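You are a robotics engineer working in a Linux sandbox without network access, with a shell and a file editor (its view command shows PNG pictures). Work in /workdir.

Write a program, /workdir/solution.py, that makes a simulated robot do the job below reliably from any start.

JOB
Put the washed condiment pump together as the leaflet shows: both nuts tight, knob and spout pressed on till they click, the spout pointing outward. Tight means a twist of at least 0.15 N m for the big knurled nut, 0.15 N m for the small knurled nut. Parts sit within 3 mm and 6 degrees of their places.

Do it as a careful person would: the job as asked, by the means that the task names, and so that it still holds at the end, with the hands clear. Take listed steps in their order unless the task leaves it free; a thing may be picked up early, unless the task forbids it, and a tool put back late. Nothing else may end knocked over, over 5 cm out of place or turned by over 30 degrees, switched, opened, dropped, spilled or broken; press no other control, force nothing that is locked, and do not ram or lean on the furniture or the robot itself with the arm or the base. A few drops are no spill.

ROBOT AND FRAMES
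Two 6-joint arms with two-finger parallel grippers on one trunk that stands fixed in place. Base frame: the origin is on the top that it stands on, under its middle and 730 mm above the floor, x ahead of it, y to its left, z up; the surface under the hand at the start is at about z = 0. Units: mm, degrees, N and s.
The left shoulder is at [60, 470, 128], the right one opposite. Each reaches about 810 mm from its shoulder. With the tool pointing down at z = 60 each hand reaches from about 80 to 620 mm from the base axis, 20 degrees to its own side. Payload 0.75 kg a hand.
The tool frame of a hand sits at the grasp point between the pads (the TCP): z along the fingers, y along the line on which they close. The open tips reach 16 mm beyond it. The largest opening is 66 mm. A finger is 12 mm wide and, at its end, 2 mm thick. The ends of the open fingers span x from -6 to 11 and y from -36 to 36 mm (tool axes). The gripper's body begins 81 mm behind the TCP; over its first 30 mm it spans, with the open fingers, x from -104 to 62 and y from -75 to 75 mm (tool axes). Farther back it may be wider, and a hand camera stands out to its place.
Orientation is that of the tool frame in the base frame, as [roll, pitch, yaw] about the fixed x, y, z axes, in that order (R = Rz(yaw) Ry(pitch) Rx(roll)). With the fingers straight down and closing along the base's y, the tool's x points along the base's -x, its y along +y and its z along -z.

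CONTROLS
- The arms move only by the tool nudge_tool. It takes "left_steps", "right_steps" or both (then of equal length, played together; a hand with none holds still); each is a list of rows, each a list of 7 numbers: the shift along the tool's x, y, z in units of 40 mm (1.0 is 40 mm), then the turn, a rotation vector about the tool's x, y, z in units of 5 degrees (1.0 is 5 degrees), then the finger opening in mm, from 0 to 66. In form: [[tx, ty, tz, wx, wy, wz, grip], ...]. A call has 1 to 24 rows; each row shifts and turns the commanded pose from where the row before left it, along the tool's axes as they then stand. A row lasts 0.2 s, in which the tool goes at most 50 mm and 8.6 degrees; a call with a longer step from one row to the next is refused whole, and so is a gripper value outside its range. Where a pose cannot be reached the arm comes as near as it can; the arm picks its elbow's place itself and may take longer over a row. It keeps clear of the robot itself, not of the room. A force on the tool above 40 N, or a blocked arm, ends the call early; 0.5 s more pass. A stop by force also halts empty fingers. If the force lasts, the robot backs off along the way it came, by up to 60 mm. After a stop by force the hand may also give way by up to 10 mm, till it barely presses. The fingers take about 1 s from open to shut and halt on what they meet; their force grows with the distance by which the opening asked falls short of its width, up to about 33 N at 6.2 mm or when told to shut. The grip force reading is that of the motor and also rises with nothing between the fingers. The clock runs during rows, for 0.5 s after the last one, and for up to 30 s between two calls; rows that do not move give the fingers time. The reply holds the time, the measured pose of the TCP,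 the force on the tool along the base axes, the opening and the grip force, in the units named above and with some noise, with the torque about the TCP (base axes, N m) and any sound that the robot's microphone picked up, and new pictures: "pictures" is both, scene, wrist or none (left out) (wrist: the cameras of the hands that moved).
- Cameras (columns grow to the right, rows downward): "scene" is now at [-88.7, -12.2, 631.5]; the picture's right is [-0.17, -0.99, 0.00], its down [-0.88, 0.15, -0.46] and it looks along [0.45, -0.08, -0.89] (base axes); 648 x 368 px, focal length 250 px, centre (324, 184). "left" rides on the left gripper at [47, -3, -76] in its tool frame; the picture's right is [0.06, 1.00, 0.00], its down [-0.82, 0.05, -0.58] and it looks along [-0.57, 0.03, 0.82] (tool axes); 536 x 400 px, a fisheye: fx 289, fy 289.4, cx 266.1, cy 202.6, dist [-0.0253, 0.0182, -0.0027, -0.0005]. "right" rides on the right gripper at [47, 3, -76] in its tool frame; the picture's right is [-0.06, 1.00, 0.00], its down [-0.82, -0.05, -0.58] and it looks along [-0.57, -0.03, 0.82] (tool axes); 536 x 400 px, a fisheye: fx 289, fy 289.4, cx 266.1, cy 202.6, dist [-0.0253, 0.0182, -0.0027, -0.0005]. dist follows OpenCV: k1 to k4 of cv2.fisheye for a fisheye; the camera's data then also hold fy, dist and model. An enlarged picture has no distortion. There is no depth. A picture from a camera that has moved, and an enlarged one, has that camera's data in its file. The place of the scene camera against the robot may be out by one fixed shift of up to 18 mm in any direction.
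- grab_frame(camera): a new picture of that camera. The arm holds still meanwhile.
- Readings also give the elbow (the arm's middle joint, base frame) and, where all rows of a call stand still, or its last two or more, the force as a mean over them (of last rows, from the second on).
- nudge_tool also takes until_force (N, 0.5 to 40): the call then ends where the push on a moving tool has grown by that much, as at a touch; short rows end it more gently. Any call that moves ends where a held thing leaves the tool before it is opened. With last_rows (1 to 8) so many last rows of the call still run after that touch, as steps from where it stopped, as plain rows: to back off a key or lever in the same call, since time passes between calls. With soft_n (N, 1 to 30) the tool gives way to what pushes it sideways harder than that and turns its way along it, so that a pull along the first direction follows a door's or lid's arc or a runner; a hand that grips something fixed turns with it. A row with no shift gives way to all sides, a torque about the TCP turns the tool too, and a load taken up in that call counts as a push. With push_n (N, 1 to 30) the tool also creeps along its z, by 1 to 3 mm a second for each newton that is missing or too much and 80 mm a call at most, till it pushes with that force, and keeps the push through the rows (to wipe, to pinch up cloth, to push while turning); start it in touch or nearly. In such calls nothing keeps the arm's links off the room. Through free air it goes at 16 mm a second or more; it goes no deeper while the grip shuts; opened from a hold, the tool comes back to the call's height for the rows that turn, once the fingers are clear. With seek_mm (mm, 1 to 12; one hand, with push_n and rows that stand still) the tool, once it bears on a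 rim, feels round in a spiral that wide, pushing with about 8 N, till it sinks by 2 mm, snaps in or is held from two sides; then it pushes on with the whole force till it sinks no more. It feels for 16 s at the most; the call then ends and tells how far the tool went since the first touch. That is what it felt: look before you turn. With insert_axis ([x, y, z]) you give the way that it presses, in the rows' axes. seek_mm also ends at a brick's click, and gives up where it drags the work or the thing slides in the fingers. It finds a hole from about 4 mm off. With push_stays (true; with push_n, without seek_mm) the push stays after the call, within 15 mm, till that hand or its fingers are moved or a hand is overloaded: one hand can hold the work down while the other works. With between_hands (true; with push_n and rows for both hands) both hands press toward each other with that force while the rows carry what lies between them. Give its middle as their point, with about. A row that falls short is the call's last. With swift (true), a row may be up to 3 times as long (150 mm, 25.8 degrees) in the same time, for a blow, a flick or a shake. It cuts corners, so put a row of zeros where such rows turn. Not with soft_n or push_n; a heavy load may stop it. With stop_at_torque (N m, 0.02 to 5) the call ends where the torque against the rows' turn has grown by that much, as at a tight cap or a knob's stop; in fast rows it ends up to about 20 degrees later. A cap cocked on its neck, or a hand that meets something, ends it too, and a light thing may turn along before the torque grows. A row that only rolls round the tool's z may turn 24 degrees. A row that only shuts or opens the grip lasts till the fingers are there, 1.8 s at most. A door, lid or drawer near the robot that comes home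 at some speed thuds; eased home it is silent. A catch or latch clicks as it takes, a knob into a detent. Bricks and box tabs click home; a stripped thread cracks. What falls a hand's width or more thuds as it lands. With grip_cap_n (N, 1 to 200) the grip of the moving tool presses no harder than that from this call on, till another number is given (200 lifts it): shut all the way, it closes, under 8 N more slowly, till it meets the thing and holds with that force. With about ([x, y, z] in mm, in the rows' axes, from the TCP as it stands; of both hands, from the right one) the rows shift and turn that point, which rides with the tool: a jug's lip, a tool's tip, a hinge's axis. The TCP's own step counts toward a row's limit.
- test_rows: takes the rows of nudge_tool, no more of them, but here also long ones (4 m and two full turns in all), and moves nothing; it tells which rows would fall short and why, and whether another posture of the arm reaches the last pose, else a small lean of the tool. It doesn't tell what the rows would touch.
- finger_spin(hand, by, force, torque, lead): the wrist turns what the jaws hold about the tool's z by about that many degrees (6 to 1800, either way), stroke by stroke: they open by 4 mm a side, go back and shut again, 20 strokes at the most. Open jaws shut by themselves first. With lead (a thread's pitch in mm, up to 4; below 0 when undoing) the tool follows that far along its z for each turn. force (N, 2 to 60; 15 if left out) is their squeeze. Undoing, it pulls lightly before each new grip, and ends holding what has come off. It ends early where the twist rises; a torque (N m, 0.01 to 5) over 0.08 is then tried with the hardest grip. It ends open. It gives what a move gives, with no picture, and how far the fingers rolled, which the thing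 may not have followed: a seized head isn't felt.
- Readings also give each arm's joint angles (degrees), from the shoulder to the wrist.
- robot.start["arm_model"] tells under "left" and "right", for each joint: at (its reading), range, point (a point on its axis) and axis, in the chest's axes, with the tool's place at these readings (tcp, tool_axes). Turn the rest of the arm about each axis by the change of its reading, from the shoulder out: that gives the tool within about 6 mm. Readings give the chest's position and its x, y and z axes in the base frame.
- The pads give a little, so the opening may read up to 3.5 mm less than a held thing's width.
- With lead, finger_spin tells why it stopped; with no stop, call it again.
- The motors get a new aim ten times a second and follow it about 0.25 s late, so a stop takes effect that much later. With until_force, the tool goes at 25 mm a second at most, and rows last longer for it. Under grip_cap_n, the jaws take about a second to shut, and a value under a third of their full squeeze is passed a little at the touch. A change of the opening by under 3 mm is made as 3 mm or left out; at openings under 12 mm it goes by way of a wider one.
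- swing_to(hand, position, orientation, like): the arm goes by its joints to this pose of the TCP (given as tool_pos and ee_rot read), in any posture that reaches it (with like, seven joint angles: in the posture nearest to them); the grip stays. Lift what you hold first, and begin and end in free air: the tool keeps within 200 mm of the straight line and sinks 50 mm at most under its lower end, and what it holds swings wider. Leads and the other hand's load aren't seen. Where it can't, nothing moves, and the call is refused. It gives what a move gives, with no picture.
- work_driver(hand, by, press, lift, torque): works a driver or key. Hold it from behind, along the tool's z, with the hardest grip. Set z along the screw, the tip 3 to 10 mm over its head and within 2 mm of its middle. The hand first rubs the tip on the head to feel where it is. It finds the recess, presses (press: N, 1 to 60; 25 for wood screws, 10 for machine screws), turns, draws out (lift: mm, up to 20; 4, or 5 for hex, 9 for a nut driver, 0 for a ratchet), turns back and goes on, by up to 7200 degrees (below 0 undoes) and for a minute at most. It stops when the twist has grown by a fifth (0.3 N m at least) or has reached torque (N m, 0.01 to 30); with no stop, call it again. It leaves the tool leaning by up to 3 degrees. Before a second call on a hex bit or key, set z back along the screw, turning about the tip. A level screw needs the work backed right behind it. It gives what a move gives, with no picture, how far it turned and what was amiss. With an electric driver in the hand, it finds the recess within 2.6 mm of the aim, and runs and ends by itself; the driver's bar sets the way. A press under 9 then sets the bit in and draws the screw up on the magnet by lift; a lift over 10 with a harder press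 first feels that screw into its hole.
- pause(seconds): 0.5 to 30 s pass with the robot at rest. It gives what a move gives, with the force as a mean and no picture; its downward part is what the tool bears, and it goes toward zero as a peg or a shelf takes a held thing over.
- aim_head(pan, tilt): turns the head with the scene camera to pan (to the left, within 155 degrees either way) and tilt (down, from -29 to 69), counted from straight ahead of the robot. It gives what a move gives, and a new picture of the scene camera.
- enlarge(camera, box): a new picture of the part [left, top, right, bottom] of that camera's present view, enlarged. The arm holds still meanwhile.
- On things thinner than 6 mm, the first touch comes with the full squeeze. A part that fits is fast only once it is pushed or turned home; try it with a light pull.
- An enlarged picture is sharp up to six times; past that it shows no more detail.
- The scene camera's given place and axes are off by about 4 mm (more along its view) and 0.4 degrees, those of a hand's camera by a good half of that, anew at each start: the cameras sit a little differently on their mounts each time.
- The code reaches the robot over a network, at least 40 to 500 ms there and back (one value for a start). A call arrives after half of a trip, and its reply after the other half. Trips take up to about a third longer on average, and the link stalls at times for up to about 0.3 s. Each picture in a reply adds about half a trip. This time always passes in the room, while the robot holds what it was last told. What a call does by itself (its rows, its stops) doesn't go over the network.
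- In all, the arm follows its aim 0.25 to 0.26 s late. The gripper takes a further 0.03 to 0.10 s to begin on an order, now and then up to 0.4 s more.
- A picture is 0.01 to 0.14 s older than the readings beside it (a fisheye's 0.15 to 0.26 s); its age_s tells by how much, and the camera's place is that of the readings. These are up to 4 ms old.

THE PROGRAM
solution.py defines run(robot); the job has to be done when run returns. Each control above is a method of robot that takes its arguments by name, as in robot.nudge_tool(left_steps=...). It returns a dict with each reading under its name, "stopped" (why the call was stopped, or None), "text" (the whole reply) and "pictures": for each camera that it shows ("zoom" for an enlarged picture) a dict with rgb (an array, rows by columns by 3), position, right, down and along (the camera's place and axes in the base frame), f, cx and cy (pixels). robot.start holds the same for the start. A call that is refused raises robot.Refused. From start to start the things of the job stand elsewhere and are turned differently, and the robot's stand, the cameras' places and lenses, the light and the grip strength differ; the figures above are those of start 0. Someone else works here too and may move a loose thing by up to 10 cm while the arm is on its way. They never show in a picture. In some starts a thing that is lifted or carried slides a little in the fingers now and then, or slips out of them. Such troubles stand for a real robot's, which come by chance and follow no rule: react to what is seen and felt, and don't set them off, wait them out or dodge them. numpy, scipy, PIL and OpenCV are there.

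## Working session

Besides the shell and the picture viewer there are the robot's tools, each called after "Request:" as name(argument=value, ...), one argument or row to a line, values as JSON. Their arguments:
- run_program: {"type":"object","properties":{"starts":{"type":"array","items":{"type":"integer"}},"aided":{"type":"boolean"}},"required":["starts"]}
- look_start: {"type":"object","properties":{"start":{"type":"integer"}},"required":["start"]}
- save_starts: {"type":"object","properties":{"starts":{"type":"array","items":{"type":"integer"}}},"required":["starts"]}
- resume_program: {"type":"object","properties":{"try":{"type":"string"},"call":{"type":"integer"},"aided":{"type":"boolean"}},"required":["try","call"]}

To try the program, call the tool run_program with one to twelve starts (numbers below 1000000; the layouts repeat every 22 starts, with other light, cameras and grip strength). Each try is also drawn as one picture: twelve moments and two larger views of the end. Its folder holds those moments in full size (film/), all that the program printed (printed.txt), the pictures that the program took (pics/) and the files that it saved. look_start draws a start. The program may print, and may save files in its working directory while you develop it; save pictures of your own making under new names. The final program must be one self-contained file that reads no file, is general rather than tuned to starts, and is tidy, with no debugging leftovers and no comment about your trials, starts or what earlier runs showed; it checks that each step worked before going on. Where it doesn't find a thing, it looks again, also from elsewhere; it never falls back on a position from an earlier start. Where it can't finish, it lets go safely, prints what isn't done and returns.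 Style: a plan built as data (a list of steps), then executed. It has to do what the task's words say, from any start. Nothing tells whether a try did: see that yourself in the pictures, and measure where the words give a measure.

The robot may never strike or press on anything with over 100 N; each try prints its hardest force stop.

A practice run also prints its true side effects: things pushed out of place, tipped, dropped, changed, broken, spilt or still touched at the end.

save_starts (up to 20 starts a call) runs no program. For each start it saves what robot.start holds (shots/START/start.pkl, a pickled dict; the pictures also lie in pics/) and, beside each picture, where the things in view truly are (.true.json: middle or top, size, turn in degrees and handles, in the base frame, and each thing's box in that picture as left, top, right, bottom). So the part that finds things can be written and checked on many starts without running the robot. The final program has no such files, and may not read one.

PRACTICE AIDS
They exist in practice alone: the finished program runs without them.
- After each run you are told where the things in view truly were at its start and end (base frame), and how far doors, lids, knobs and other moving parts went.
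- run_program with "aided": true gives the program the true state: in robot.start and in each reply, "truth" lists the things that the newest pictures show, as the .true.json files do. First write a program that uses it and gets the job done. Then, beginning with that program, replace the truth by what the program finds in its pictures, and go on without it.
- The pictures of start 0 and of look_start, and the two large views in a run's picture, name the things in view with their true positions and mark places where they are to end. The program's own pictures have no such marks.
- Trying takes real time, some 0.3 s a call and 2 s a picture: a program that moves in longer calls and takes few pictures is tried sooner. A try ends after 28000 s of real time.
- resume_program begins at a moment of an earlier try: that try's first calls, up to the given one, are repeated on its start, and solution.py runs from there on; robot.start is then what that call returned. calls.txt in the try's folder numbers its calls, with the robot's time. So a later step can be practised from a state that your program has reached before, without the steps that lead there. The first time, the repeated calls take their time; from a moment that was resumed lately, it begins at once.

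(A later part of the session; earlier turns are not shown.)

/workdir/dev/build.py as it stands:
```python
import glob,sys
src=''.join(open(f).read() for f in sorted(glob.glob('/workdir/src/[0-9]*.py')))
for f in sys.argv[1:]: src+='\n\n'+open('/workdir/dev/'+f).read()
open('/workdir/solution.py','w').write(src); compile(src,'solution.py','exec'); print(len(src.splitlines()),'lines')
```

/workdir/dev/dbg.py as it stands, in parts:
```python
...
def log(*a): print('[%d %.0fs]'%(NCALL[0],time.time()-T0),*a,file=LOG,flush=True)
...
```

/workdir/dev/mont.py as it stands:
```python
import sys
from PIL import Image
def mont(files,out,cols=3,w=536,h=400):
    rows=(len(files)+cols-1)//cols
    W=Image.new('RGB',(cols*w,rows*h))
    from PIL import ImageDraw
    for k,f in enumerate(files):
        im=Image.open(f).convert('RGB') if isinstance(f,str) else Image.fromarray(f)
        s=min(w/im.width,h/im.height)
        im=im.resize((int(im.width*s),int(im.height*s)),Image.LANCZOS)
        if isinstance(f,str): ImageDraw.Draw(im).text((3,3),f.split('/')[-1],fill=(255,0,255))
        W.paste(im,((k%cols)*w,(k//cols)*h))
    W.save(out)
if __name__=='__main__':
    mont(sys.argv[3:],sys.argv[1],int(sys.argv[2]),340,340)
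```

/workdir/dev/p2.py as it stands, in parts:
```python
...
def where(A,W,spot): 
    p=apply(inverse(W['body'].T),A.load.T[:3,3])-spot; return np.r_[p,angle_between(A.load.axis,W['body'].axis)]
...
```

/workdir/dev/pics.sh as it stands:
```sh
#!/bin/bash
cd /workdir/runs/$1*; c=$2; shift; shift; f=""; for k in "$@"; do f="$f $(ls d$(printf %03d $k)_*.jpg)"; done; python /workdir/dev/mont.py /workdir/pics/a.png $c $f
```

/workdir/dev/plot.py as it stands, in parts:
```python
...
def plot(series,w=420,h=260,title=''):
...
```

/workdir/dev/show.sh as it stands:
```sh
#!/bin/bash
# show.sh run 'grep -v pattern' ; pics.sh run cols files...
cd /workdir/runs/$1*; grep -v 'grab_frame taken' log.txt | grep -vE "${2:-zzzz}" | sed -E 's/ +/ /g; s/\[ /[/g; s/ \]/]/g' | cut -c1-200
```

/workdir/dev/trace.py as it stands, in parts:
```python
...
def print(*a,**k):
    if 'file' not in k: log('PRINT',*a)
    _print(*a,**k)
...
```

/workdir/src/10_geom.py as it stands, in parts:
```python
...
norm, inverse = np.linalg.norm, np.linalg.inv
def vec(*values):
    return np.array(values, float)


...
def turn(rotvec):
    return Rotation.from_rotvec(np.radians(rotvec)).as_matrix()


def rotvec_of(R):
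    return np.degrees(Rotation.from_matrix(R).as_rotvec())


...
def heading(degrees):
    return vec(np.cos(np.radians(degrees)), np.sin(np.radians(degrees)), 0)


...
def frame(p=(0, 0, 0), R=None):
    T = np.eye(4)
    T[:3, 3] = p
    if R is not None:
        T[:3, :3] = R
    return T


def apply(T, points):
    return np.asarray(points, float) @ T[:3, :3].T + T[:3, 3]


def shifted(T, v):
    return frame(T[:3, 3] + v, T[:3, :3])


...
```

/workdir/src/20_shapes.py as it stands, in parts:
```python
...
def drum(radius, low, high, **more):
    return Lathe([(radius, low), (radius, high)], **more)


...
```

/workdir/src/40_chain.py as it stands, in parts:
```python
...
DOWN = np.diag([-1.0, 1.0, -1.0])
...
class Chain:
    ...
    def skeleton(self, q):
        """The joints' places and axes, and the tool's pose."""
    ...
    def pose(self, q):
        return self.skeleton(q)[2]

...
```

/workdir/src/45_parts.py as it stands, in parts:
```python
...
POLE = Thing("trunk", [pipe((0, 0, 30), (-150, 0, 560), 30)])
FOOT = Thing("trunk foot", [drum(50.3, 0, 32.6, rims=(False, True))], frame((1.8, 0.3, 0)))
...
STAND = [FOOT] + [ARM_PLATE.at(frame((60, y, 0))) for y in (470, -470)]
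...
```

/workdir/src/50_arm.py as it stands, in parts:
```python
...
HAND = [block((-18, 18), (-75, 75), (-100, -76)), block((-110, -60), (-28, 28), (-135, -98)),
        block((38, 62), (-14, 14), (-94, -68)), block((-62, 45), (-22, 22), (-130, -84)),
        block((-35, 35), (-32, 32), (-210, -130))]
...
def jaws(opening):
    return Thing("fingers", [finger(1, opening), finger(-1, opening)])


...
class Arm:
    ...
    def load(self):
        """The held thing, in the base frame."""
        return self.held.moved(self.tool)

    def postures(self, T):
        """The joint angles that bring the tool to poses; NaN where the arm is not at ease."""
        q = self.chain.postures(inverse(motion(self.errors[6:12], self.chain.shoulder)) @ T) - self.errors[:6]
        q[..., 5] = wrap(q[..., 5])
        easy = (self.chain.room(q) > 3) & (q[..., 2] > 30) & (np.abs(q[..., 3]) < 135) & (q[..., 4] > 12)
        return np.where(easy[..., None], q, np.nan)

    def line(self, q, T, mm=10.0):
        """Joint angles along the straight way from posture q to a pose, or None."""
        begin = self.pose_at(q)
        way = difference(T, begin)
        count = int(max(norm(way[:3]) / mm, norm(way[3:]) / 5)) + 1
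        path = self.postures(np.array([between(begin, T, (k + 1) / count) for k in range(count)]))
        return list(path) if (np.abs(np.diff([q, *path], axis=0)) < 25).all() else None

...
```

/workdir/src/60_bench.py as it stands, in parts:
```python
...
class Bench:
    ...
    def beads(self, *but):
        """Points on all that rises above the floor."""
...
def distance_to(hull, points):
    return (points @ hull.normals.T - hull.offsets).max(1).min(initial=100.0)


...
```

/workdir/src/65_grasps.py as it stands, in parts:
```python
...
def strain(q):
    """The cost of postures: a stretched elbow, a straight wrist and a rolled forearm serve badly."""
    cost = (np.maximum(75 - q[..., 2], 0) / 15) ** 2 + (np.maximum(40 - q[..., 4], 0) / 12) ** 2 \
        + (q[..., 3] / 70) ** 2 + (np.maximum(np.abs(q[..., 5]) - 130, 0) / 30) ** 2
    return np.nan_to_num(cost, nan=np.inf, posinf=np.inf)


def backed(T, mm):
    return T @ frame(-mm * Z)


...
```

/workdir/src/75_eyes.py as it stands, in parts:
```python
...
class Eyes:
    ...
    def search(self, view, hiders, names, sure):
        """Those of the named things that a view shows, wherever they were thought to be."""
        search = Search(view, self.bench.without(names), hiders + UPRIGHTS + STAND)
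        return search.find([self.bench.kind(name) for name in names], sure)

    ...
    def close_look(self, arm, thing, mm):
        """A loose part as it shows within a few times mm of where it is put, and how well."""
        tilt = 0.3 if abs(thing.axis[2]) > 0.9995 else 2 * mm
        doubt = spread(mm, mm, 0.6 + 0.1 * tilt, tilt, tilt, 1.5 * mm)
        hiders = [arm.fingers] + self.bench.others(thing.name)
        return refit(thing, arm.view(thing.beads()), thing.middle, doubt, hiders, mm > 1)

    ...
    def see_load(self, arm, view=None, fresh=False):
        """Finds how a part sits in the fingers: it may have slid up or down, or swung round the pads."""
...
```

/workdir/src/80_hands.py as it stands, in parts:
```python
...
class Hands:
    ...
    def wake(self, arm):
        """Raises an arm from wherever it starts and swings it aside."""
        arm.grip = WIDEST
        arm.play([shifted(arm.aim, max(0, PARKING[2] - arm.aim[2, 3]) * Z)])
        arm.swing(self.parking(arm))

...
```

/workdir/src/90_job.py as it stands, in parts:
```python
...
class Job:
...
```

Request:
run_program(
  starts=[1,2,12],
  aided=true,
)

```text
start 1: the program ran to its end; ended at 493 s after 256 calls; force stops 1, the hardest at 45 N; side effects: none; picture: runs/046_start1/film.png
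truly, at the start (base frame, mm): pump body middle [254.0, -155.0, 64.0], turned -93.0 degrees; inlet ball middle [49.0, -101.0, 10.0], turned -164.0 degrees; spring middle [258.0, -260.0, 29.0], turned -168.0 degrees; plunger middle [202.0, -26.0, 57.0], turned -40.0 degrees; cover plate middle [390.0, -392.0, 24.0], turned -91.0 degrees; portion collar middle [389.0, -261.0, 8.0], turned -141.0 degrees; portion collar middle [328.0, -221.0, 8.0], turned 82.0 degrees; big knurled nut middle [215.0, -498.0, 16.0], turned 178.0 degrees; small knurled nut middle [125.0, -242.0, 7.0], turned 138.0 degrees; plunger knob middle [361.0, -165.0, 13.0], turned -177.0 degrees; pump spout middle [460.0, 120.0, 17.0], turned 157.0 degrees; dispenser lid middle [389.0, 540.0, 18.0], turned -90.0 degrees; leaflet middle [558.0, 540.0, 133.0], turned -90.0 degrees; divider middle [284.0, 379.0, 36.0], turned -90.0 degrees; drying board middle [316.0, -391.0, 10.0], turned -91.0 degrees; divider middle [284.0, 346.0, 36.0], turned -90.0 degrees
truly, at the end (base frame, mm): pump body middle [251.0, -158.0, 64.0], turned -97.0 degrees; outlet ball middle [309.0, -61.0, 7.0], turned -172.0 degrees; plunger middle [255.0, -125.0, 125.0], turned -153.0 degrees; cover plate middle [250.0, -158.0, 89.0], turned -97.0 degrees; portion collar middle [389.0, -261.0, 8.0], turned -141.0 degrees; portion collar middle [328.0, -221.0, 8.0], turned 82.0 degrees; big knurled nut middle [216.0, -500.0, 15.0], turned 177.0 degrees; small knurled nut middle [246.0, -194.0, 100.0], turned -33.0 degrees; plunger knob middle [361.0, -165.0, 13.0], turned -177.0 degrees; pump spout middle [460.0, 120.0, 17.0], turned 157.0 degrees; divider middle [284.0, 379.0, 36.0], turned -90.0 degrees; dispenser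 lid middle [389.0, 540.0, 18.0], turned -90.0 degrees; divider middle [284.0, 346.0, 36.0], turned -90.0 degrees; label dispenser middle [254.0, 540.0, 35.0], turned -90.0 degrees; divider middle [284.0, 313.0, 36.0], turned -90.0 degrees; leaflet middle [558.0, 540.0, 133.0], turned -90.0 degrees
put the big nut on the barrel: the right arm was stopped in row 10 (right hand): the force on the tool passed its limit at 45 N (the readings are from after the stop); the commanded pose is now the measured one
put the big nut on the barrel: the fingers did not close on the big nut
put the big nut on the barrel: the fingers did not close on the big nut
put the big nut on the barrel: there is no clear way for the arm
Gave up: 4 tries have failed. Not done: put the big nut on the barrel; tighten the big nut; put the outlet ball into the riser; put the spout on the riser; point the spout outward; press the spout on; see that the spout points outward; put the first collar on the rod; put the second collar on the rod; put the knob on the rod; press the knob on; take the hands away

start 2: the program ran to its end; ended at 143 s after 76 calls; force stops 0; side effects: none; picture: runs/046_start2/film.png
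truly, at the start (base frame, mm): pump body middle [366.0, -185.0, 64.0], turned -77.0 degrees; inlet ball middle [336.0, -35.0, 18.0], turned 162.0 degrees; outlet ball middle [483.0, -164.0, 7.0], turned -165.0 degrees; spring middle [82.0, -18.0, 29.0], turned -61.0 degrees; plunger middle [415.0, -142.0, 11.0], turned 33.0 degrees; cover plate middle [429.0, -390.0, 24.0], turned -88.0 degrees; portion collar middle [181.0, -170.0, 8.0], turned -103.0 degrees; portion collar middle [282.0, -195.0, 8.0], turned -121.0 degrees; big knurled nut middle [468.0, -236.0, 11.0], turned 14.0 degrees; small knurled nut middle [152.0, -372.0, 7.0], turned -37.0 degrees; plunger knob middle [210.0, -313.0, 19.0], turned -88.0 degrees; pump spout middle [214.0, -9.0, 13.0], turned -114.0 degrees; divider middle [334.0, 380.0, 36.0], turned -90.0 degrees; dispenser lid middle [439.0, 540.0, 18.0], turned -90.0 degrees; divider middle [334.0, 347.0, 36.0], turned -90.0 degrees; label dispenser middle [304.0, 540.0, 35.0], turned -90.0 degrees
truly, at the end (base frame, mm): pump body middle [366.0, -185.0, 64.0], turned -77.0 degrees; inlet ball middle [358.0, -154.0, 28.0], turned 133.0 degrees; outlet ball middle [483.0, -164.0, 7.0], turned -165.0 degrees; spring middle [358.0, -154.0, 47.0], turned -77.0 degrees; plunger middle [415.0, -142.0, 11.0], turned 33.0 degrees; cover plate middle [429.0, -390.0, 24.0], turned -88.0 degrees; portion collar middle [181.0, -170.0, 8.0], turned -103.0 degrees; portion collar middle [282.0, -195.0, 8.0], turned -121.0 degrees; big knurled nut middle [468.0, -236.0, 11.0], turned 14.0 degrees; small knurled nut middle [152.0, -372.0, 7.0], turned -37.0 degrees; plunger knob middle [210.0, -313.0, 19.0], turned -88.0 degrees; pump spout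 middle [214.0, -9.0, 13.0], turned -114.0 degrees; divider middle [334.0, 380.0, 36.0], turned -90.0 degrees; label dispenser middle [304.0, 540.0, 35.0], turned -90.0 degrees; divider middle [334.0, 347.0, 36.0], turned -90.0 degrees; divider middle [334.0, 314.0, 36.0], turned -90.0 degrees
put the plunger into the barrel: there is no room to take hold of the plunger
put the plunger into the barrel: there is no room to take hold of the plunger
put the plunger into the barrel: there is no room to take hold of the plunger
put the plunger into the barrel: there is no room to take hold of the plunger
Gave up: 4 tries have failed. Not done: put the plunger into the barrel; lay the cover plate on; put the small nut on the riser; tighten the small nut; put the big nut on the barrel; tighten the big nut; put the outlet ball into the riser; put the spout on the riser; point the spout outward; press the spout on; see that the spout points outward; put the first collar on the rod; put the second collar on the rod; put the knob on the rod; press the knob on; take the hands away

start 12: the program ran to its end; ended at 236 s after 130 calls; force stops 0; side effects: sp cover is still touched; picture: runs/046_start12/film.png
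truly, at the start (base frame, mm): pump body middle [399.0, -200.0, 64.0], turned 36.0 degrees; inlet ball middle [450.0, 142.0, 10.0], turned -51.0 degrees; outlet ball middle [405.0, 203.0, 7.0], turned 14.0 degrees; spring middle [211.0, -110.0, 14.0], turned 177.0 degrees; plunger middle [215.0, 145.0, 49.0], turned 3.0 degrees; cover plate middle [418.0, -385.0, 24.0], turned -90.0 degrees; portion collar middle [265.0, -245.0, 8.0], turned 146.0 degrees; portion collar middle [268.0, -295.0, 16.0], turned -107.0 degrees; big knurled nut middle [189.0, -167.0, 11.0], turned -161.0 degrees; small knurled nut middle [133.0, -343.0, 7.0], turned 151.0 degrees; plunger knob middle [566.0, -432.0, 13.0], turned 137.0 degrees; pump spout middle [274.0, 59.0, 19.0], turned 10.0 degrees; divider middle [334.0, 379.0, 36.0], turned -90.0 degrees; dispenser lid middle [439.0, 540.0, 18.0], turned -90.0 degrees; divider middle [334.0, 346.0, 36.0], turned -90.0 degrees; drying board middle [344.0, -385.0, 10.0], turned -90.0 degrees
truly, at the end (base frame, mm): pump body middle [399.0, -200.0, 64.0], turned 36.0 degrees; inlet ball middle [371.0, -220.0, 28.0], turned 30.0 degrees; outlet ball middle [405.0, 203.0, 7.0], turned 14.0 degrees; plunger middle [372.0, -220.0, 125.0], turned -38.0 degrees; cover plate middle [329.0, -479.0, 277.0], turned 1.0 degrees; portion collar middle [265.0, -245.0, 8.0], turned 146.0 degrees; portion collar middle [268.0, -295.0, 16.0], turned -107.0 degrees; big knurled nut middle [189.0, -167.0, 11.0], turned -161.0 degrees; small knurled nut middle [133.0, -343.0, 7.0], turned 151.0 degrees; plunger knob middle [566.0, -432.0, 13.0], turned 137.0 degrees; pump spout middle [274.0, 59.0, 19.0], turned 10.0 degrees; divider middle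 [334.0, 379.0, 36.0], turned -90.0 degrees; label dispenser middle [304.0, 540.0, 35.0], turned -90.0 degrees; divider middle [334.0, 346.0, 36.0], turned -90.0 degrees; divider middle [334.0, 313.0, 36.0], turned -90.0 degrees; dispenser lid middle [439.0, 540.0, 18.0], turned -90.0 degrees
put the spring into the barrel: the arm does not reach there
lay the cover plate on: the cover plate has shifted in the fingers
lay the cover plate on: the cover plate has shifted in the fingers
lay the cover plate on: there is no room to set the cover plate down
lay the cover plate on: the cover plate has shifted in the fingers
Gave up: 4 tries have failed. Not done: lay the cover plate on; put the small nut on the riser; tighten the small nut; put the big nut on the barrel; tighten the big nut; put the outlet ball into the riser; put the spout on the riser; point the spout outward; press the spout on; see that the spout points outward; put the first collar on the rod; put the second collar on the rod; put the knob on the rod; press the knob on; take the hands away
```

```bash
cd /workdir; for r in runs/04[678]*; do echo $r; tail -1 $r/log.txt | cut -c1-100; stat -c '%y' $r/solution.py $r/log.txt; done
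```

```text
runs/046_start1
[256 648s] PRINT Gave up: 4 tries have failed. Not done: put the big nut on the barrel; tighten the 
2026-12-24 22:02:13.528716720 +0000
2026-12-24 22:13:03.192299599 +0000
runs/046_start12
[130 375s] PRINT Gave up: 4 tries have failed. Not done: lay the cover plate on; put the small nut o
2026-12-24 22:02:14.055903177 +0000
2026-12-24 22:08:29.996288076 +0000
runs/046_start2
[76 262s] PRINT Gave up: 4 tries have failed. Not done: put the plunger into the barrel; lay the cov
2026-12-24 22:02:15.039614240 +0000
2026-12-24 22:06:37.812283344 +0000
```

```bash
cd /workdir; F='inch miss|TEXT|  cal 0.[5-9]|  pump 0.[5-9]|see_load.* 0.[7-9]|close_look.* 0.[7-9]|see_fitted plunger'; dev/show.sh 046_start1/ "$F" | sed -n '/STEP 7/,$p' | cut -c1-190; dev/show.sh 046_start1/ "$F" | grep FIND | head -6
```

```text
dev/show.sh: line 3: cd: too many arguments
grep: log.txt: No such file or directory
dev/show.sh: line 3: cd: too many arguments
grep: log.txt: No such file or directory
```

View /workdir/runs/046_start1/film.png

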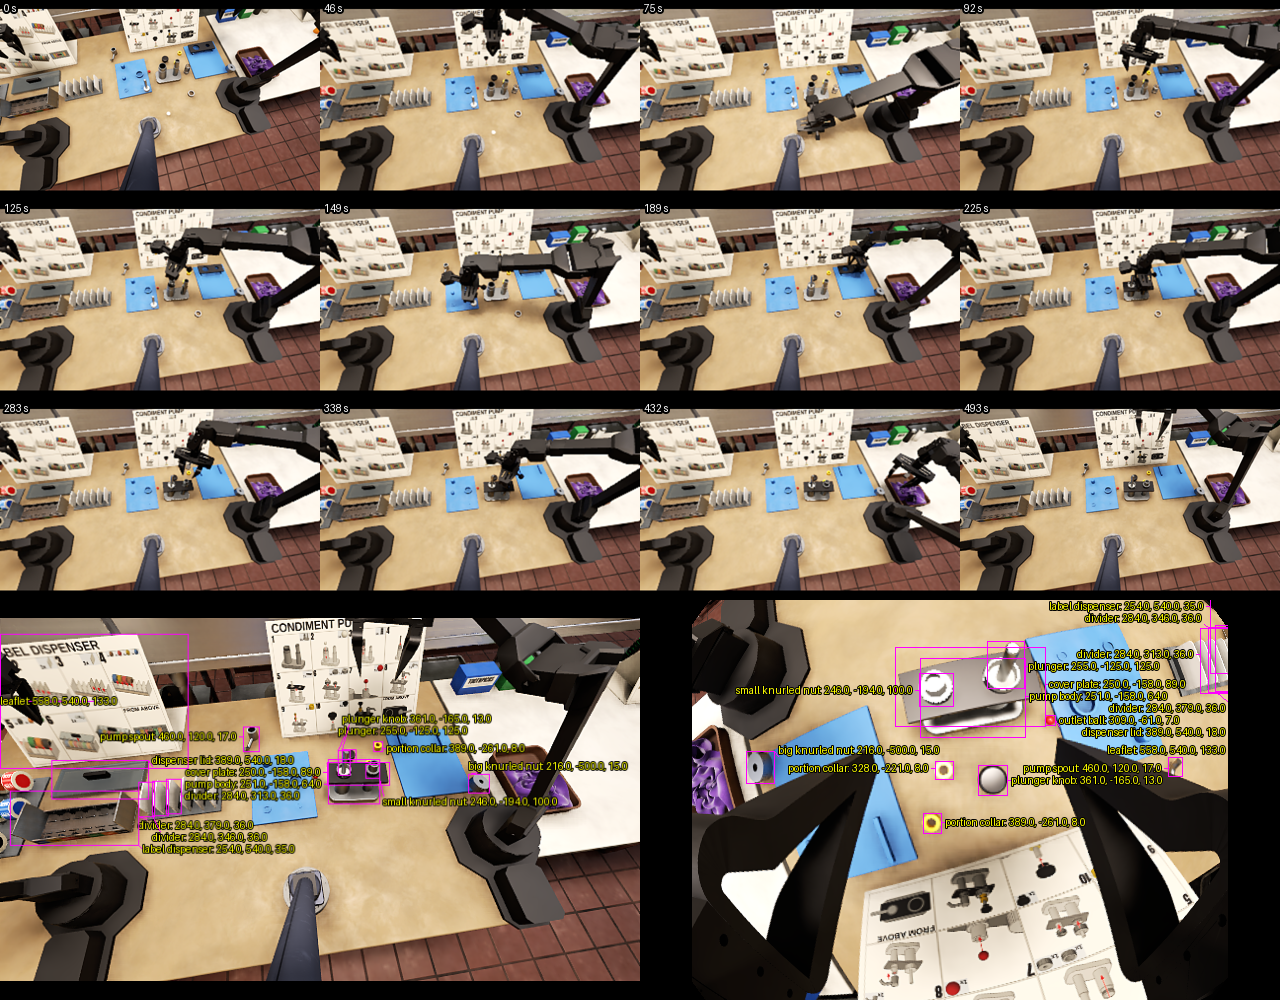

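```bash
cd /workdir; cat > dev/show.sh <<'EOF'
#!/bin/bash
# show.sh 046 1 [extra -v regex]   (quiet lines dropped unless V=1)
F='inch miss|TEXT|  cal 0.[5-9]|  pump 0.[5-9]|see_load.* 0.[7-9]|close_look.* 0.[7-9]|see_fitted plunger'
[ -n "$V" ] && F=zzzz
grep -v 'grab_frame taken' /workdir/runs/$1_start$2/log.txt | grep -vE "$F|${3:-zzzz}" | sed -E 's/ +/ /g; s/\[ /[/g; s/ \]/]/g; s/^\[([0-9]+) [0-9]+s\]/\1/; s/_[a-z_]*\.jpg//; s/(\.[0-9])[0-9]([] ])/\1\2/g' | cut -c1-${W:-170}
EOF
sed -i 's/\.\[0-9\])\[0-9\]/.[0-9])[0-9]/' dev/show.sh
cat > dev/pics.sh <<'EOF'
#!/bin/bash
# pics.sh 046 1 cols k...
cd /workdir/runs/$1_start$2; c=$3; shift; shift; shift; f=""; for k in "$@"; do f="$f $(ls d$(printf %03d $k)_*.jpg)"; done; python /workdir/dev/mont.py /workdir/pics/a.png $c $f
EOF
sed -i 's#; s/(\\.\[0-9\])\[0-9\](\[\] \])/\\1\\2/g##' dev/show.sh; dev/show.sh 046 1 | sed -n '/STEP 7/,$p'; W=400 dev/show.sh 046 1 | grep FIND | head -6
```

```text
199 STEP 7 put the big nut on the barrel robot 352 s
199 PLAN big nut direct right cost 1.0 open 63 tilt -20.0 [-7. -11. 146. -3. 60. 130.] [61. -1. 115. -3. 48. 11.] [214. -496. 16.] [254. -124. 100.]
201 go right [-6. -14. 136. -2. 73. 128.] miss [14.3 2.04 0.07 0.69 -0.38 1.88] lag [-0.2 -0.74 0.04 -0.2 0.34 0.92]
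204 glide miss [11.02 0.54 0.35 0.49 0.14 1.27] F [0.2 0.2 -1.6]
207 glide miss [18.84 2.95 10.25 0.69 -2.4 1.11] F [-1. 3.7 36.7]
208 STOPPED nudge_tool stopped in row 10 (right hand): the force on the tool passed its limit at 45 N (the readings are from after the stop); the commanded pose is now th
208 SETBACK in inch the right arm was stopped in row 10 (right hand): the force on the tool passed its limit at 45 N (the readings are from after the stop); the commanded
208 PRINT put the big nut on the barrel: the right arm was stopped in row 10 (right hand): the force on the tool passed its limit at 45 N (the readings are from after the
209 grip 63.3 63.3 1.1
210 glide miss [-3.23 -3.36 1.51 -1.05 -0.61 -1.62] F [0.2 -0.5 0.8]
210 WITHDRAWN right None
210 PLAN big nut direct right cost 1.5 open 63 tilt -10.0 [-15. -22. 154. 5. 50. 74.] [60. 4. 106. -1. 61. 9.] [213. -496. 15.] [254. -124. 100.]
211 go right [-17. -31. 148. 3. 65. 78.] miss [-4.04 -2.91 -3.1 -0.76 0.87 -4.3] lag [-0.52 -1.05 0.58 -0.31 0.03 1.32]
214 glide miss [-5.54 -3.35 37.69 0.18 0.99 -4.54] F [1.3 0. -0.8]
217 glide miss [-11.7 -2.49 69.47 0.64 2.73 -7.85] F [1. -0.9 3.2]
224 grip 0 0.0 25.6
225 grip 63 63.0 0.0
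225 PRINT put the big nut on the barrel: the fingers did not close on the big nut
226 grip 63.0 63.0 0.1
227 glide miss [-5.57 2.95 67.95 1.54 4.1 -5.63] F [0.1 0.3 0.2]
227 WITHDRAWN right None
228 go right [51. 7. 72. 1. 105. 88.] miss [41.48 -11.05 59.82 -1.1 4.52 -5.82] lag [1.68 0.55 2.98 -0.34 -2.37 -0.28]
229 FIND ['big nut'] 0.5 1s -> d084
230 go right [28. -40. 117. -15. 108. 89.] miss [9.46 -2.1 65.34 0.15 3.83 -5.06] lag [2.08 0.15 3.38 -0.74 -2.77 0.12]
231 FIND ['big nut'] 0.5 1s -> big nut [214. -498. 15.] tilt 12 a0.69 d085
231 PLAN big nut direct right cost 1.6 open 63 tilt -10.0 [-20. -27. 158. 10. 45. 21.] [60. 4. 106. -0. 61. 9.] [214. -498. 15.] [254. -124. 100.]
232 go right [-21. -42. 141. 6. 81. 31.] miss [-13.06 4.25 61.18 1.15 4.93 -5.7] lag [1.68 0.55 3.78 -0.34 -3.17 -0.28]
235 glide miss [-22.04 6.67 66.13 1.47 5.69 -6.56] F [-0.4 -0.5 2.1]
238 glide miss [-31.29 11.5 76.46 2.66 7.63 -8.07] F [-0.4 0.5 3.1]
247 grip 0 0.0 25.5
248 grip 63 62.7 0.1
248 PRINT put the big nut on the barrel: the fingers did not close on the big nut
249 grip 63.0 62.7 0.0
250 glide miss [-11.03 13.56 70.56 5.04 8.69 -8.36] F [-0.4 -0.2 0.3]
250 WITHDRAWN right None
251 go right [43. 11. 72. 17. 110. 57.] miss [54.03 -16.06 55.8 0.73 10.15 -8.42] lag [1.03 2.15 6.18 0.92 -5.57 -2.39]
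252 FIND ['big nut'] 0.5 1s -> d088
253 go right [33. 21. 51. 26. 126. 62.] miss [134.85 289.55 99.15 11.72 14.68 43.21] lag [0.63 1.75 6.58 0.52 -5.97 -2.79]
254 FIND ['big nut'] 0.5 1s -> d089
254 SETBACK in move there is no clear way for the arm
254 PRINT put the big nut on the barrel: there is no clear way for the arm
255 grip 66.0 65.7 0.2
255 WITHDRAWN right None
256 grip 66.0 65.7 0.1
256 WITHDRAWN right None
256 SETBACK in move there is no clear way for the arm
256 PRINT Gave up: 4 tries have failed. Not done: put the big nut on the barrel; tighten the big nut; put the outlet ball into the riser; put the spout on the riser; poin
14 FIND ['first leaflet', 'second leaflet'] 0.35 1s -> first leaflet [537. 539. 131.] tilt 120 a0.78; second leaflet [539. -189. 131.] tilt 120 a0.62 d001
14 FIND ['peg board', 'drying board'] 0.35 4s -> peg board [292. 35. 16.] tilt 0 a0.61; drying board [315. -389. 10.] tilt 0 a0.48 d002
14 FIND ['body'] 0.35 3s -> body [253. -155. 64.] tilt 0 a0.68 d003
14 FIND 8 0.6 12s -> small nut [124. -242. 7.] tilt 0 a0.80; big nut [214. -496. 16.] tilt 13 a0.70; first collar [387. -259. 8.] tilt 0 a0.73; knob [358. -164. 13.] tilt 0 a0.70; inlet ball [49. -101. 10.] tilt 0 a0.92; second collar [326. -221. 8.] tilt 0 a0.81; outlet ball [305. -61. 7.] tilt 0 a0.74 
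14 FIND 4 0.35 15s -> cover plate [388. -390. 24.] tilt 0 a0.65; plunger [202. -26. 57.] tilt 0 a0.73; spring [257. -259. 29.] tilt 0 a0.58; spout [456. 119. 19.] tilt 179 a0.60 d004
96 FIND ['outlet ball'] 0.5 0s -> d037
```

```bash
cd /workdir; V=1 W=420 dev/show.sh 046 1 | sed -n '/STEP 7/,$p' | grep TEXT | grep -v 'enlarge' | head -14;  V=1 W=200 dev/show.sh 046 1 | sed -n '/STEP 7/,/^209/p' | grep -v TEXT; cat src/40_chain.py; cat runs/0*/log.txt | grep TEXT | cut -d']' -f2- | sed -E 's/-?[0-9.]+/N/g' | sort | uniq -c | sort -rn | cut -c1-260 | head -20
```

```text
208 TEXT nudge_tool stops so far: 1, the hardest at 45 N
208 TEXT nudge_tool stopped in row 10 (right hand): the force on the tool passed its limit at 45 N (the readings are from after the stop); the commanded pose is now the measured one
209 TEXT nudge_tool stops so far: 1, the hardest at 45 N
210 TEXT nudge_tool stops so far: 1, the hardest at 45 N
211 TEXT nudge_tool stops so far: 1, the hardest at 45 N
214 TEXT nudge_tool stops so far: 1, the hardest at 45 N
217 TEXT nudge_tool stops so far: 1, the hardest at 45 N
218 TEXT nudge_tool stops so far: 1, the hardest at 45 N
219 TEXT nudge_tool stops so far: 1, the hardest at 45 N
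220 TEXT nudge_tool stops so far: 1, the hardest at 45 N
221 TEXT nudge_tool stops so far: 1, the hardest at 45 N
222 TEXT nudge_tool stops so far: 1, the hardest at 45 N
223 TEXT nudge_tool stops so far: 1, the hardest at 45 N
224 TEXT nudge_tool stops so far: 1, the hardest at 45 N
199 STEP 7 put the big nut on the barrel robot 352 s
199 PLAN big nut direct right cost 1.0 open 63 tilt -20.0 [-7. -11. 146. -3. 60. 130.] [61. -1. 115. -3. 48. 11.] [214. -496. 16.] [254. -124. 100.]
201 go right [-6. -14. 136. -2. 73. 128.] miss [14.3 2.04 0.07 0.69 -0.38 1.88] lag [-0.2 -0.74 0.04 -0.2 0.34 0.92]
202 cal 0.88 182 [1.09 0.35 0.24 0.05 0.08 -0.11] 
203 close_look big nut 0.83 [-0.9 -0.74 -0.96 -0.12 0.07 0.01] d080
204 glide miss [11.02 0.54 0.35 0.49 0.14 1.27] F [0.2 0.2 -1.6]
205 cal 0.82 218 [-0.14 0.34 -0.04 -0.15 0.01 0.18] 
206 close_look big nut 0.77 [0.17 0.26 0.32 0.11 -0.16 -0.01] d081
207 glide miss [18.84 2.95 10.25 0.69 -2.4 1.11] F [-1. 3.7 36.7]
208 STOPPED nudge_tool stopped in row 10 (right hand): the force on the tool passed its limit at 45 N (the readings are from after the stop); the commanded pose is now the measured one
208 SETBACK in inch the right arm was stopped in row 10 (right hand): the force on the tool passed its limit at 45 N (the readings are from after the stop); the commanded pose is now the measured one
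208 PRINT put the big nut on the barrel: the right arm was stopped in row 10 (right hand): the force on the tool passed its limit at 45 N (the readings are from after the stop); the commanded pose is 
# ---------------------------------------------------------------------------
# Kinematics of an arm: waist, shoulder, elbow, forearm roll, wrist, wrist roll.
# ---------------------------------------------------------------------------

JOINTS = [0, 1, 3, 4, 5, 6]
JOINT_AXES = np.array([Z, Y, Y, Z, Y, Z])
DOWN = np.diag([-1.0, 1.0, -1.0])


def hinge(axis, degrees):
    c, s = np.cos(np.radians(degrees)), np.sin(np.radians(degrees))
    return np.array([[c, -s, 0], [s, c, 0], [0, 0, 1]] if axis[2] else [[c, 0, s], [0, 1, 0], [-s, 0, c]])


class Chain:
    def __init__(self, model, chest):
        at, axes, points = (np.array(model[key], float)[JOINTS] for key in ("at", "axis", "point"))
        shoulder, elbow, wrist = points[[1, 2, 4]]
        self.signs = np.ones(6)
        R = np.eye(3)
        for j, axis in enumerate(JOINT_AXES):
            self.signs[j] = np.sign(axes[j] @ R @ axis)
            R = R @ hinge(axis, self.signs[j] * at[j])
            if j == 1:
                upper = R.T @ (elbow - shoulder) * (1, 0, 1)
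        self.shoulder = shoulder + chest[2] * Z
        self.links = np.array([0 * Z, upper, 0 * Z, norm(wrist - elbow) * Z, 0 * Z, norm(model["tcp"] - wrist) * Z])
        self.low, self.high = np.sort(np.array(model["range"])[JOINTS] * self.signs[:, None]).T

    def skeleton(self, q):
        """The joints' places and axes, and the tool's pose."""
        p, R, places, axes = self.shoulder, np.eye(3), [], []
        for axis, angle, link in zip(JOINT_AXES, q, self.links):
            R = R @ hinge(axis, angle)
            places.append(p)
            axes.append(R @ axis)
            p = p + R @ link
        return np.array(places), np.array(axes), frame(p, R)

    def pose(self, q):
        return self.skeleton(q)[2]

    def jacobian(self, q):
        places, axes, T = self.skeleton(q)
        return np.vstack([np.radians(np.cross(axes, T[:3, 3] - places)).T, axes.T])

    def postures(self, T):
        """The joint angles that reach poses with the elbow up and the wrist bent down; NaN where none do."""
        R = T[..., :3, :3]
        w = T[..., :3, 3] - R @ self.links[5] - self.shoulder
        a, b, c = norm(self.links[1]), self.links[3, 2], norm(w, axis=-1)
        c = np.where((c > abs(a - b) + 20) & (c < a + b - 2), c, np.nan)
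        waist = np.arctan2(w[..., 1], w[..., 0])
        lean = np.arccos(w[..., 2] / c)
        shoulder = lean - np.arccos((a * a + c * c - b * b) / (2 * a * c)) - np.radians(angle_between(self.links[1], Z))
        fore = lean + np.arccos((b * b + c * c - a * a) / (2 * b * c))
        along = np.stack([np.sin(fore) * np.cos(waist), np.sin(fore) * np.sin(waist), np.cos(fore)], axis=-1)
        side = np.stack([-np.sin(waist), np.cos(waist), 0 * waist], axis=-1)
        R = np.stack([np.cross(side, along), side, along], axis=-2) @ R
        roll, spin = np.arctan2(R[..., 1, 2], R[..., 0, 2]), np.arctan2(R[..., 2, 1], -R[..., 2, 0])
        bend = np.arccos(np.clip(R[..., 2, 2], -1, 1))
        return np.degrees(np.stack([waist, shoulder, fore - shoulder, roll, bend, spin], axis=-1))

    def room(self, q):
        """Degrees left to the nearest joint limit."""
        return np.minimum(q - self.low, self.high - q).min(-1)
    477  TEXT grab_frame taken
     37  TEXT nudge_tool stops so far: N, the hardest at N N
     14  TEXT finger_spin strokes: N
     14  TEXT finger_spin fingers rolled: N
      7  TEXT nudge_tool stopped in row N (right hand): the torque grew by the amount asked; the commanded pose is now the measured one
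      4  TEXT nudge_tool heard: snap
      3  TEXT nudge_tool the right tool went since the first touch: [N, N, N]
      2  TEXT nudge_tool heard: thud
      2  TEXT finger_spin stopped: the twist at the wrist rose to the torque asked for
      1  TEXT nudge_tool stopped in row N (right hand): the force on the tool passed its limit at N N (the readings are from after the stop); the commanded pose is now the measured one
      1  TEXT nudge_tool stopped in row N (right hand): it sank and bears again, or is held from two sides; the commanded pose is now the measured one
```

```bash
cd /workdir; cat > dev/p10.py <<'EOF'
def run(robot):
    J=Job(robot); H=J.hands; arm=H.main
    for a in H.arms: H.wake(a)
    rng=np.random.default_rng(0); out=[]
    while len(out)<420:
        if len(out)%2: p=vec(60,-470,0)+heading(rng.uniform(-30,110))*rng.uniform(120,280)
        else: p=heading(rng.uniform(-110,70))*rng.uniform(70,200)
        p[2]=20
        T=frame(p,turn(Z*rng.uniform(0,360))@turn(Y*rng.uniform(-55,55))@DOWN)
        far=shifted(backed(T,100),40*Z)
        path=arm.line(arm.postures(far),T) if np.isfinite(arm.postures(far)).all() else None
        if path is None or strain(path[-1])>6: continue
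        q0=arm.q; q1=arm.postures(far)
        poses=[arm.chain.pose(q) for q in np.linspace(q0,q1,7)[1:]]+[backed(T,d) for d in range(100,-1,-10)]
        rows=[]; A=arm.aim
        for P in poses:
            s=inverse(A)@P; A=P; rows.append([*(s[:3,3]/40),*(rotvec_of(s[:3,:3])/5),50.])
        try: r=robot.test_rows(right_steps=[[float(v) for v in r] for r in rows]); txt=r['text']
        except robot.Refused as e: txt='REFUSED '+str(e); r={}
        if len(out)<1: log(r)
        out.append((poses,txt))
    pickle.dump((out,arm.chain.__dict__),open('out.pkl','wb'))
EOF
python dev/build.py dbg.py p10.py
```

```text
2340 lines
```

Request:
run_program(
  starts=[1],
  aided=true,
)

```text
start 1: the program ran to its end; ended at 63 s after 424 calls; force stops 0; side effects: none; picture: runs/047_start1/film.png
truly, at the start (base frame, mm): pump body middle [254.0, -155.0, 64.0], turned -93.0 degrees; inlet ball middle [49.0, -101.0, 10.0], turned -164.0 degrees; spring middle [258.0, -260.0, 29.0], turned -168.0 degrees; plunger middle [202.0, -26.0, 57.0], turned -40.0 degrees; cover plate middle [390.0, -392.0, 24.0], turned -91.0 degrees; portion collar middle [389.0, -261.0, 8.0], turned -141.0 degrees; portion collar middle [328.0, -221.0, 8.0], turned 82.0 degrees; big knurled nut middle [215.0, -498.0, 16.0], turned 178.0 degrees; small knurled nut middle [125.0, -242.0, 7.0], turned 138.0 degrees; plunger knob middle [361.0, -165.0, 13.0], turned -177.0 degrees; pump spout middle [460.0, 120.0, 17.0], turned 157.0 degrees; dispenser lid middle [389.0, 540.0, 18.0], turned -90.0 degrees; leaflet middle [558.0, 540.0, 133.0], turned -90.0 degrees; divider middle [284.0, 379.0, 36.0], turned -90.0 degrees; drying board middle [316.0, -391.0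, 10.0], turned -91.0 degrees; divider middle [284.0, 346.0, 36.0], turned -90.0 degrees
truly, at the end (base frame, mm): pump body middle [254.0, -155.0, 64.0], turned -93.0 degrees; inlet ball middle [49.0, -101.0, 10.0], turned -164.0 degrees; outlet ball middle [309.0, -61.0, 7.0], turned -172.0 degrees; spring middle [258.0, -260.0, 29.0], turned -168.0 degrees; plunger middle [202.0, -26.0, 57.0], turned -40.0 degrees; cover plate middle [390.0, -392.0, 24.0], turned -91.0 degrees; portion collar middle [389.0, -261.0, 8.0], turned -141.0 degrees; portion collar middle [328.0, -221.0, 8.0], turned 82.0 degrees; big knurled nut middle [215.0, -498.0, 16.0], turned 178.0 degrees; small knurled nut middle [125.0, -242.0, 7.0], turned 138.0 degrees; plunger knob middle [361.0, -165.0, 13.0], turned -177.0 degrees; pump spout middle [460.0, 120.0, 17.0], turned 157.0 degrees; divider middle [284.0, 379.0, 36.0], turned -90.0 degrees; dispenser lid middle [389.0, 540.0, 18.0], turned -90.0 degrees; divider middle [284.0, 346.0, 36.0], turned -90.0 degrees; label dispenser middle [254.0, 540.0, 35.0], turned -90.0 degrees
```

```bash
cd /workdir; cut -c1-500 runs/047_start1/log.txt; python - <<'EOF'
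import pickle,re,collections
out,_=pickle.load(open('/workdir/runs/047_start1/out.pkl','rb'))
c=collections.Counter(re.sub(r'-?[0-9.]+','N',l)[:200] for p,t in out for l in t.split('\n'))
for k,v in c.most_common(12): print(v,k)
EOF
```

```text
[4 4s] {'stopped': None, 'text': "right hand would fall short: row 6, 7, 8, 9, 10, 11, 12, 13, 14, 15, 16, 17 (row 6: the arm would meet the robot's body; short by 89.0 mm and 11.0 degrees; no clear posture reaches the last pose from here)", 'right hand would fall short': "row 6, 7, 8, 9, 10, 11, 12, 13, 14, 15, 16, 17 (row 6: the arm would meet the robot's body; short by 89.0 mm and 11.0 degrees; no clear posture reaches the last pose from here)", 'truth': [{'name': 'pump body', 'centre': [254.
282 every row is in reach
20 right hand would fall short: row N, N, N, N, N, N, N, N, N, N, N, N (row N: the arm would meet the robot's body; short by N mm and N degrees; no clear posture reaches the last pose from here; it does 
12 right hand would fall short: row N, N, N, N, N, N, N, N, N, N, N, N (row N: the arm would meet the robot's body; short by N mm and N degrees; no clear posture reaches the last pose from here)
10 right hand would fall short: row N, N (row N: the arm would meet the robot's body; short by N mm and N degrees; no clear posture reaches the last pose from here; it does with the tool turned by [N, N,
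10 right hand would fall short: row N, N, N, N, N, N, N, N, N, N, N (row N: the arm would meet the robot's body; short by N mm and N degrees; no clear posture reaches the last pose from here)
8 right hand would fall short: row N, N, N, N, N, N, N, N, N (row N: the arm would meet the robot's body; short by N mm and N degrees; no clear posture reaches the last pose from here)
8 right hand would fall short: row N, N, N, N, N, N (row N: the arm would meet the robot's body; short by N mm and N degrees; no clear posture reaches the last pose from here; it does with the tool turn
8 right hand would fall short: row N, N, N, N, N, N, N, N, N, N, N (row N: the arm would meet the robot's body; short by N mm and N degrees; no clear posture reaches the last pose from here; it does wit
7 right hand would fall short: row N, N, N, N, N (row N: the arm would meet the robot's body; short by N mm and N degrees; no clear posture reaches the last pose from here)
7 right hand would fall short: row N, N, N, N, N, N, N, N, N, N (row N: the arm would meet the robot's body; short by N mm and N degrees; no clear posture reaches the last pose from here)
7 right hand would fall short: row N, N, N, N (row N: the arm would meet the robot's body; short by N mm and N degrees; no clear posture reaches the last pose from here; it does with the tool turned by 
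6 right hand would fall short: row N, N, N (row N: the arm would meet the robot's body; short by N mm and N degrees; no clear posture reaches the last pose from here; it does with the tool turned by [N,
```

```bash
cd /workdir/dev; cat > t36.py <<'EOF'
from lib import *
import re
from scipy.optimize import minimize
out,cd=pickle.load(open('/workdir/runs/047_start1/out.pkl','rb')); ch=Chain.__new__(Chain); ch.__dict__=cd
S=[]
for n,(poses,txt) in enumerate(out):
    m=re.search(r'\(row (\d+): ([^;]*)',txt); first=int(m[1])-1 if m else 99
    if m and 'body' not in m[2]: print(m[2]); continue
    for i,P in enumerate(poses):
        if i>=4 and i<=first: S.append((P,i==first,n%2,n))
    if first<4: S.append((poses[first],True,n%2,n))
pickle.dump((S,ch.__dict__),open('S.pkl','wb'))
import matplotlib; matplotlib.use('Agg'); import matplotlib.pyplot as plt
fig,ax=plt.subplots(2,3,figsize=(13,7))
pole=POLE.beads(); foot=FOOT.beads(); tur=apply(STAND[2].T,drum(72,6,80).beads())
def hd(T,b):
    p=apply(inverse(T),b); p[:,1]=np.abs(p[:,1]); return min(distance_to(h,p) for h in HAND+[jaws(50).shapes[0]])
R=[]
for P,hit,g,n in S:
    q=ch.postures(P); pl=ch.skeleton(q)[0]
    up=np.linspace(ch.shoulder-(0,0,60),ch.shoulder,5); up=np.r_[up,np.linspace(pl[1],pl[2],15)]
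    fore=np.linspace(pl[2],pl[4],15)
    R.append((hit,g,hd(P,tur),hd(P,up),q[2],q[4],hd(P,pole),hd(P,foot),cKDTree(pole).query(fore)[0].min(),P[2,3]))
R=np.array(R)
for a,(g,i,j,t) in zip(ax.ravel(),[(1,2,3,'turret/upper'),(1,3,4,'upper/q3'),(1,4,5,'q3/q5'),(0,6,7,'pole/foot'),(0,6,8,'pole/fore'),(0,6,9,'pole/z')]):
    for h,c in ((0,'g'),(1,'r')):
        k=(R[:,0]==h)&(R[:,1]==g); a.plot(R[k,i],R[k,j],c+'.',ms=2+3*h)
    a.set_title(t)
plt.tight_layout(); plt.savefig('/workdir/pics/a.png',dpi=80)
EOF
python t36.py
```

```text
Traceback (most recent call last):
  File "/workdir/dev/t36.py", line 13, in <module>
    import matplotlib; matplotlib.use('Agg'); import matplotlib.pyplot as plt
    ^^^^^^^^^^^^^^^^^
ModuleNotFoundError: No module named 'matplotlib'
```

View /workdir/pics/a.png

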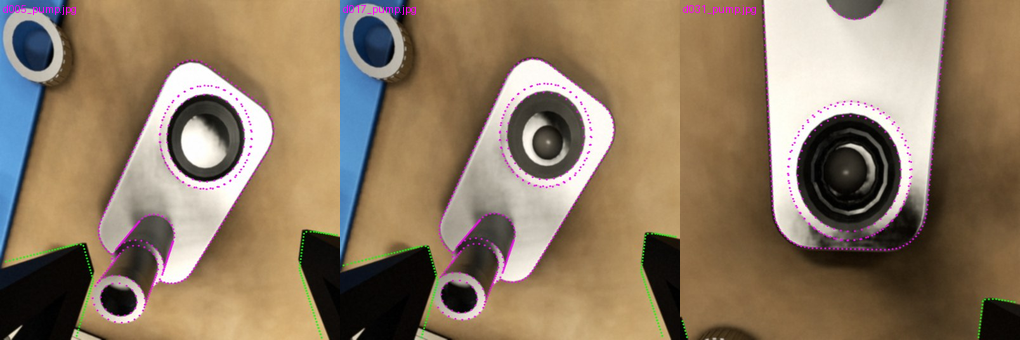

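```bash
cd /workdir/dev; cat > t37.py <<'EOF'
from lib import *
from scipy.optimize import minimize
S,cd=pickle.load(open('S.pkl','rb')); ch=Chain.__new__(Chain); ch.__dict__=cd
P=np.array([s[0] for s in S]); hit=np.array([s[1] for s in S]); g=np.array([s[2] for s in S]); n=np.array([s[3] for s in S])
Q=ch.postures(P); ok=np.isfinite(Q).all(1); P,hit,g,Q,n=P[ok],hit[ok],g[ok],Q[ok],n[ok]
EL=np.array([ch.skeleton(q)[0][2] for q in Q])
def sd(p,a,b):
    d=b-a; t=np.clip(((p-a)*d).sum(-1)/(d*d).sum(-1),0,1); return norm(p-a-t[...,None]*d,axis=-1)
cs=np.array([(0,0,0),(0,0,-40),(0,0,-88),(0,55,-88),(0,-55,-88),(-85,0,-115),(50,0,-80),(0,0,-160),(0,0,-220)],float)
def model(x):
    pts=np.einsum('nij,kj->nki',P[:,:3,:3],cs)+P[:,None,:3,3]; r=x[:9]
    a=sd(pts,ch.shoulder*(1,1,0),ch.shoulder*(1,1,0)+(0,0,x[9]))-r-x[10]
    b=sd(pts,ch.shoulder,EL[:,None])-r-x[11]
    c=sd(pts,vec(x[12],0,0),vec(x[13],0,560))-r-x[14]
    d=sd(pts,vec(0,0,0),vec(0,0,x[15]))-r-x[16]
    return np.concatenate([a,b,c,d],1)
def loss(x):
    m=model(x); m=-2*np.log(np.exp(-np.clip(m,-80,200)/2).sum(1))
    return (np.where(hit,4,1)*np.logaddexp(0,np.where(hit,m,-m)/3)).sum()+0.002*((x-x0)**2).sum()
x0=vec(15,25,30,25,25,30,20,35,35,100,70,40,0,-150,40,30,55)
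x=minimize(loss,x0,method='L-BFGS-B').x; print(x.round(0),loss(x))
m=model(x); mm=m.min(1)
for G in (0,1):
    print('hit',np.percentile(mm[hit&(g==G)],[0,25,50,75,90,97,100]).round(0),'clear',np.percentile(mm[~hit&(g==G)],[0,1,2,4,10]).round(0))
    print(np.bincount(m.argmin(1)[hit&(g==G)],minlength=36).reshape(4,9))
for i in np.nonzero(hit&(mm>10))[0]: print(g[i],mm[i].round(),Q[i].round(),P[i,:3,3].round())
EOF
python t37.py
```

```text
[  35.   25.   30.   33.   37.   28.    8.   48.   16.   53.  109.   35.   22. -167.   27.   44.   53.] 721.7432699636832
hit [-64. -25.  -7.  -1.   4.   9.  32.] clear [-15.  -4.  -0.   3.  10.]
[[ 0  0  0  0  0  0  0  0  0]
 [ 0  0  0  0  0  0  0  0  0]
 [ 0  0  1 15  6 14  1 10  0]
 [17  0  0  3  2  1  0  0  0]]
hit [-31. -13.  -4.   1.   7.  12.  12.] clear [-22.  -9.  -5.   1.  11.]
[[30  0  0 11 19  4  2  0  0]
 [ 0  0  0  2  0  0  0  0  0]
 [ 0  0  0  0  0  0  0  0  0]
 [ 0  0  0  0  0  0  0  0  0]]
1 12.0 [105. -20. 150.  -7.  55. -46.] [  37. -303.   40.]
0 17.0 [112.  11.  92.  -3.  95.  -9.] [ -57. -144.  155.]
1 12.0 [152.  -2. 139. -26.  88. -23.] [ -10. -333.   84.]
0 32.0 [ 99.  48.  32. -18.  93.  67.] [ 32. 113. 154.]
1 12.0 [ -7. -36. 153.  -7.  57.  51.] [ 214. -511.   69.]
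```

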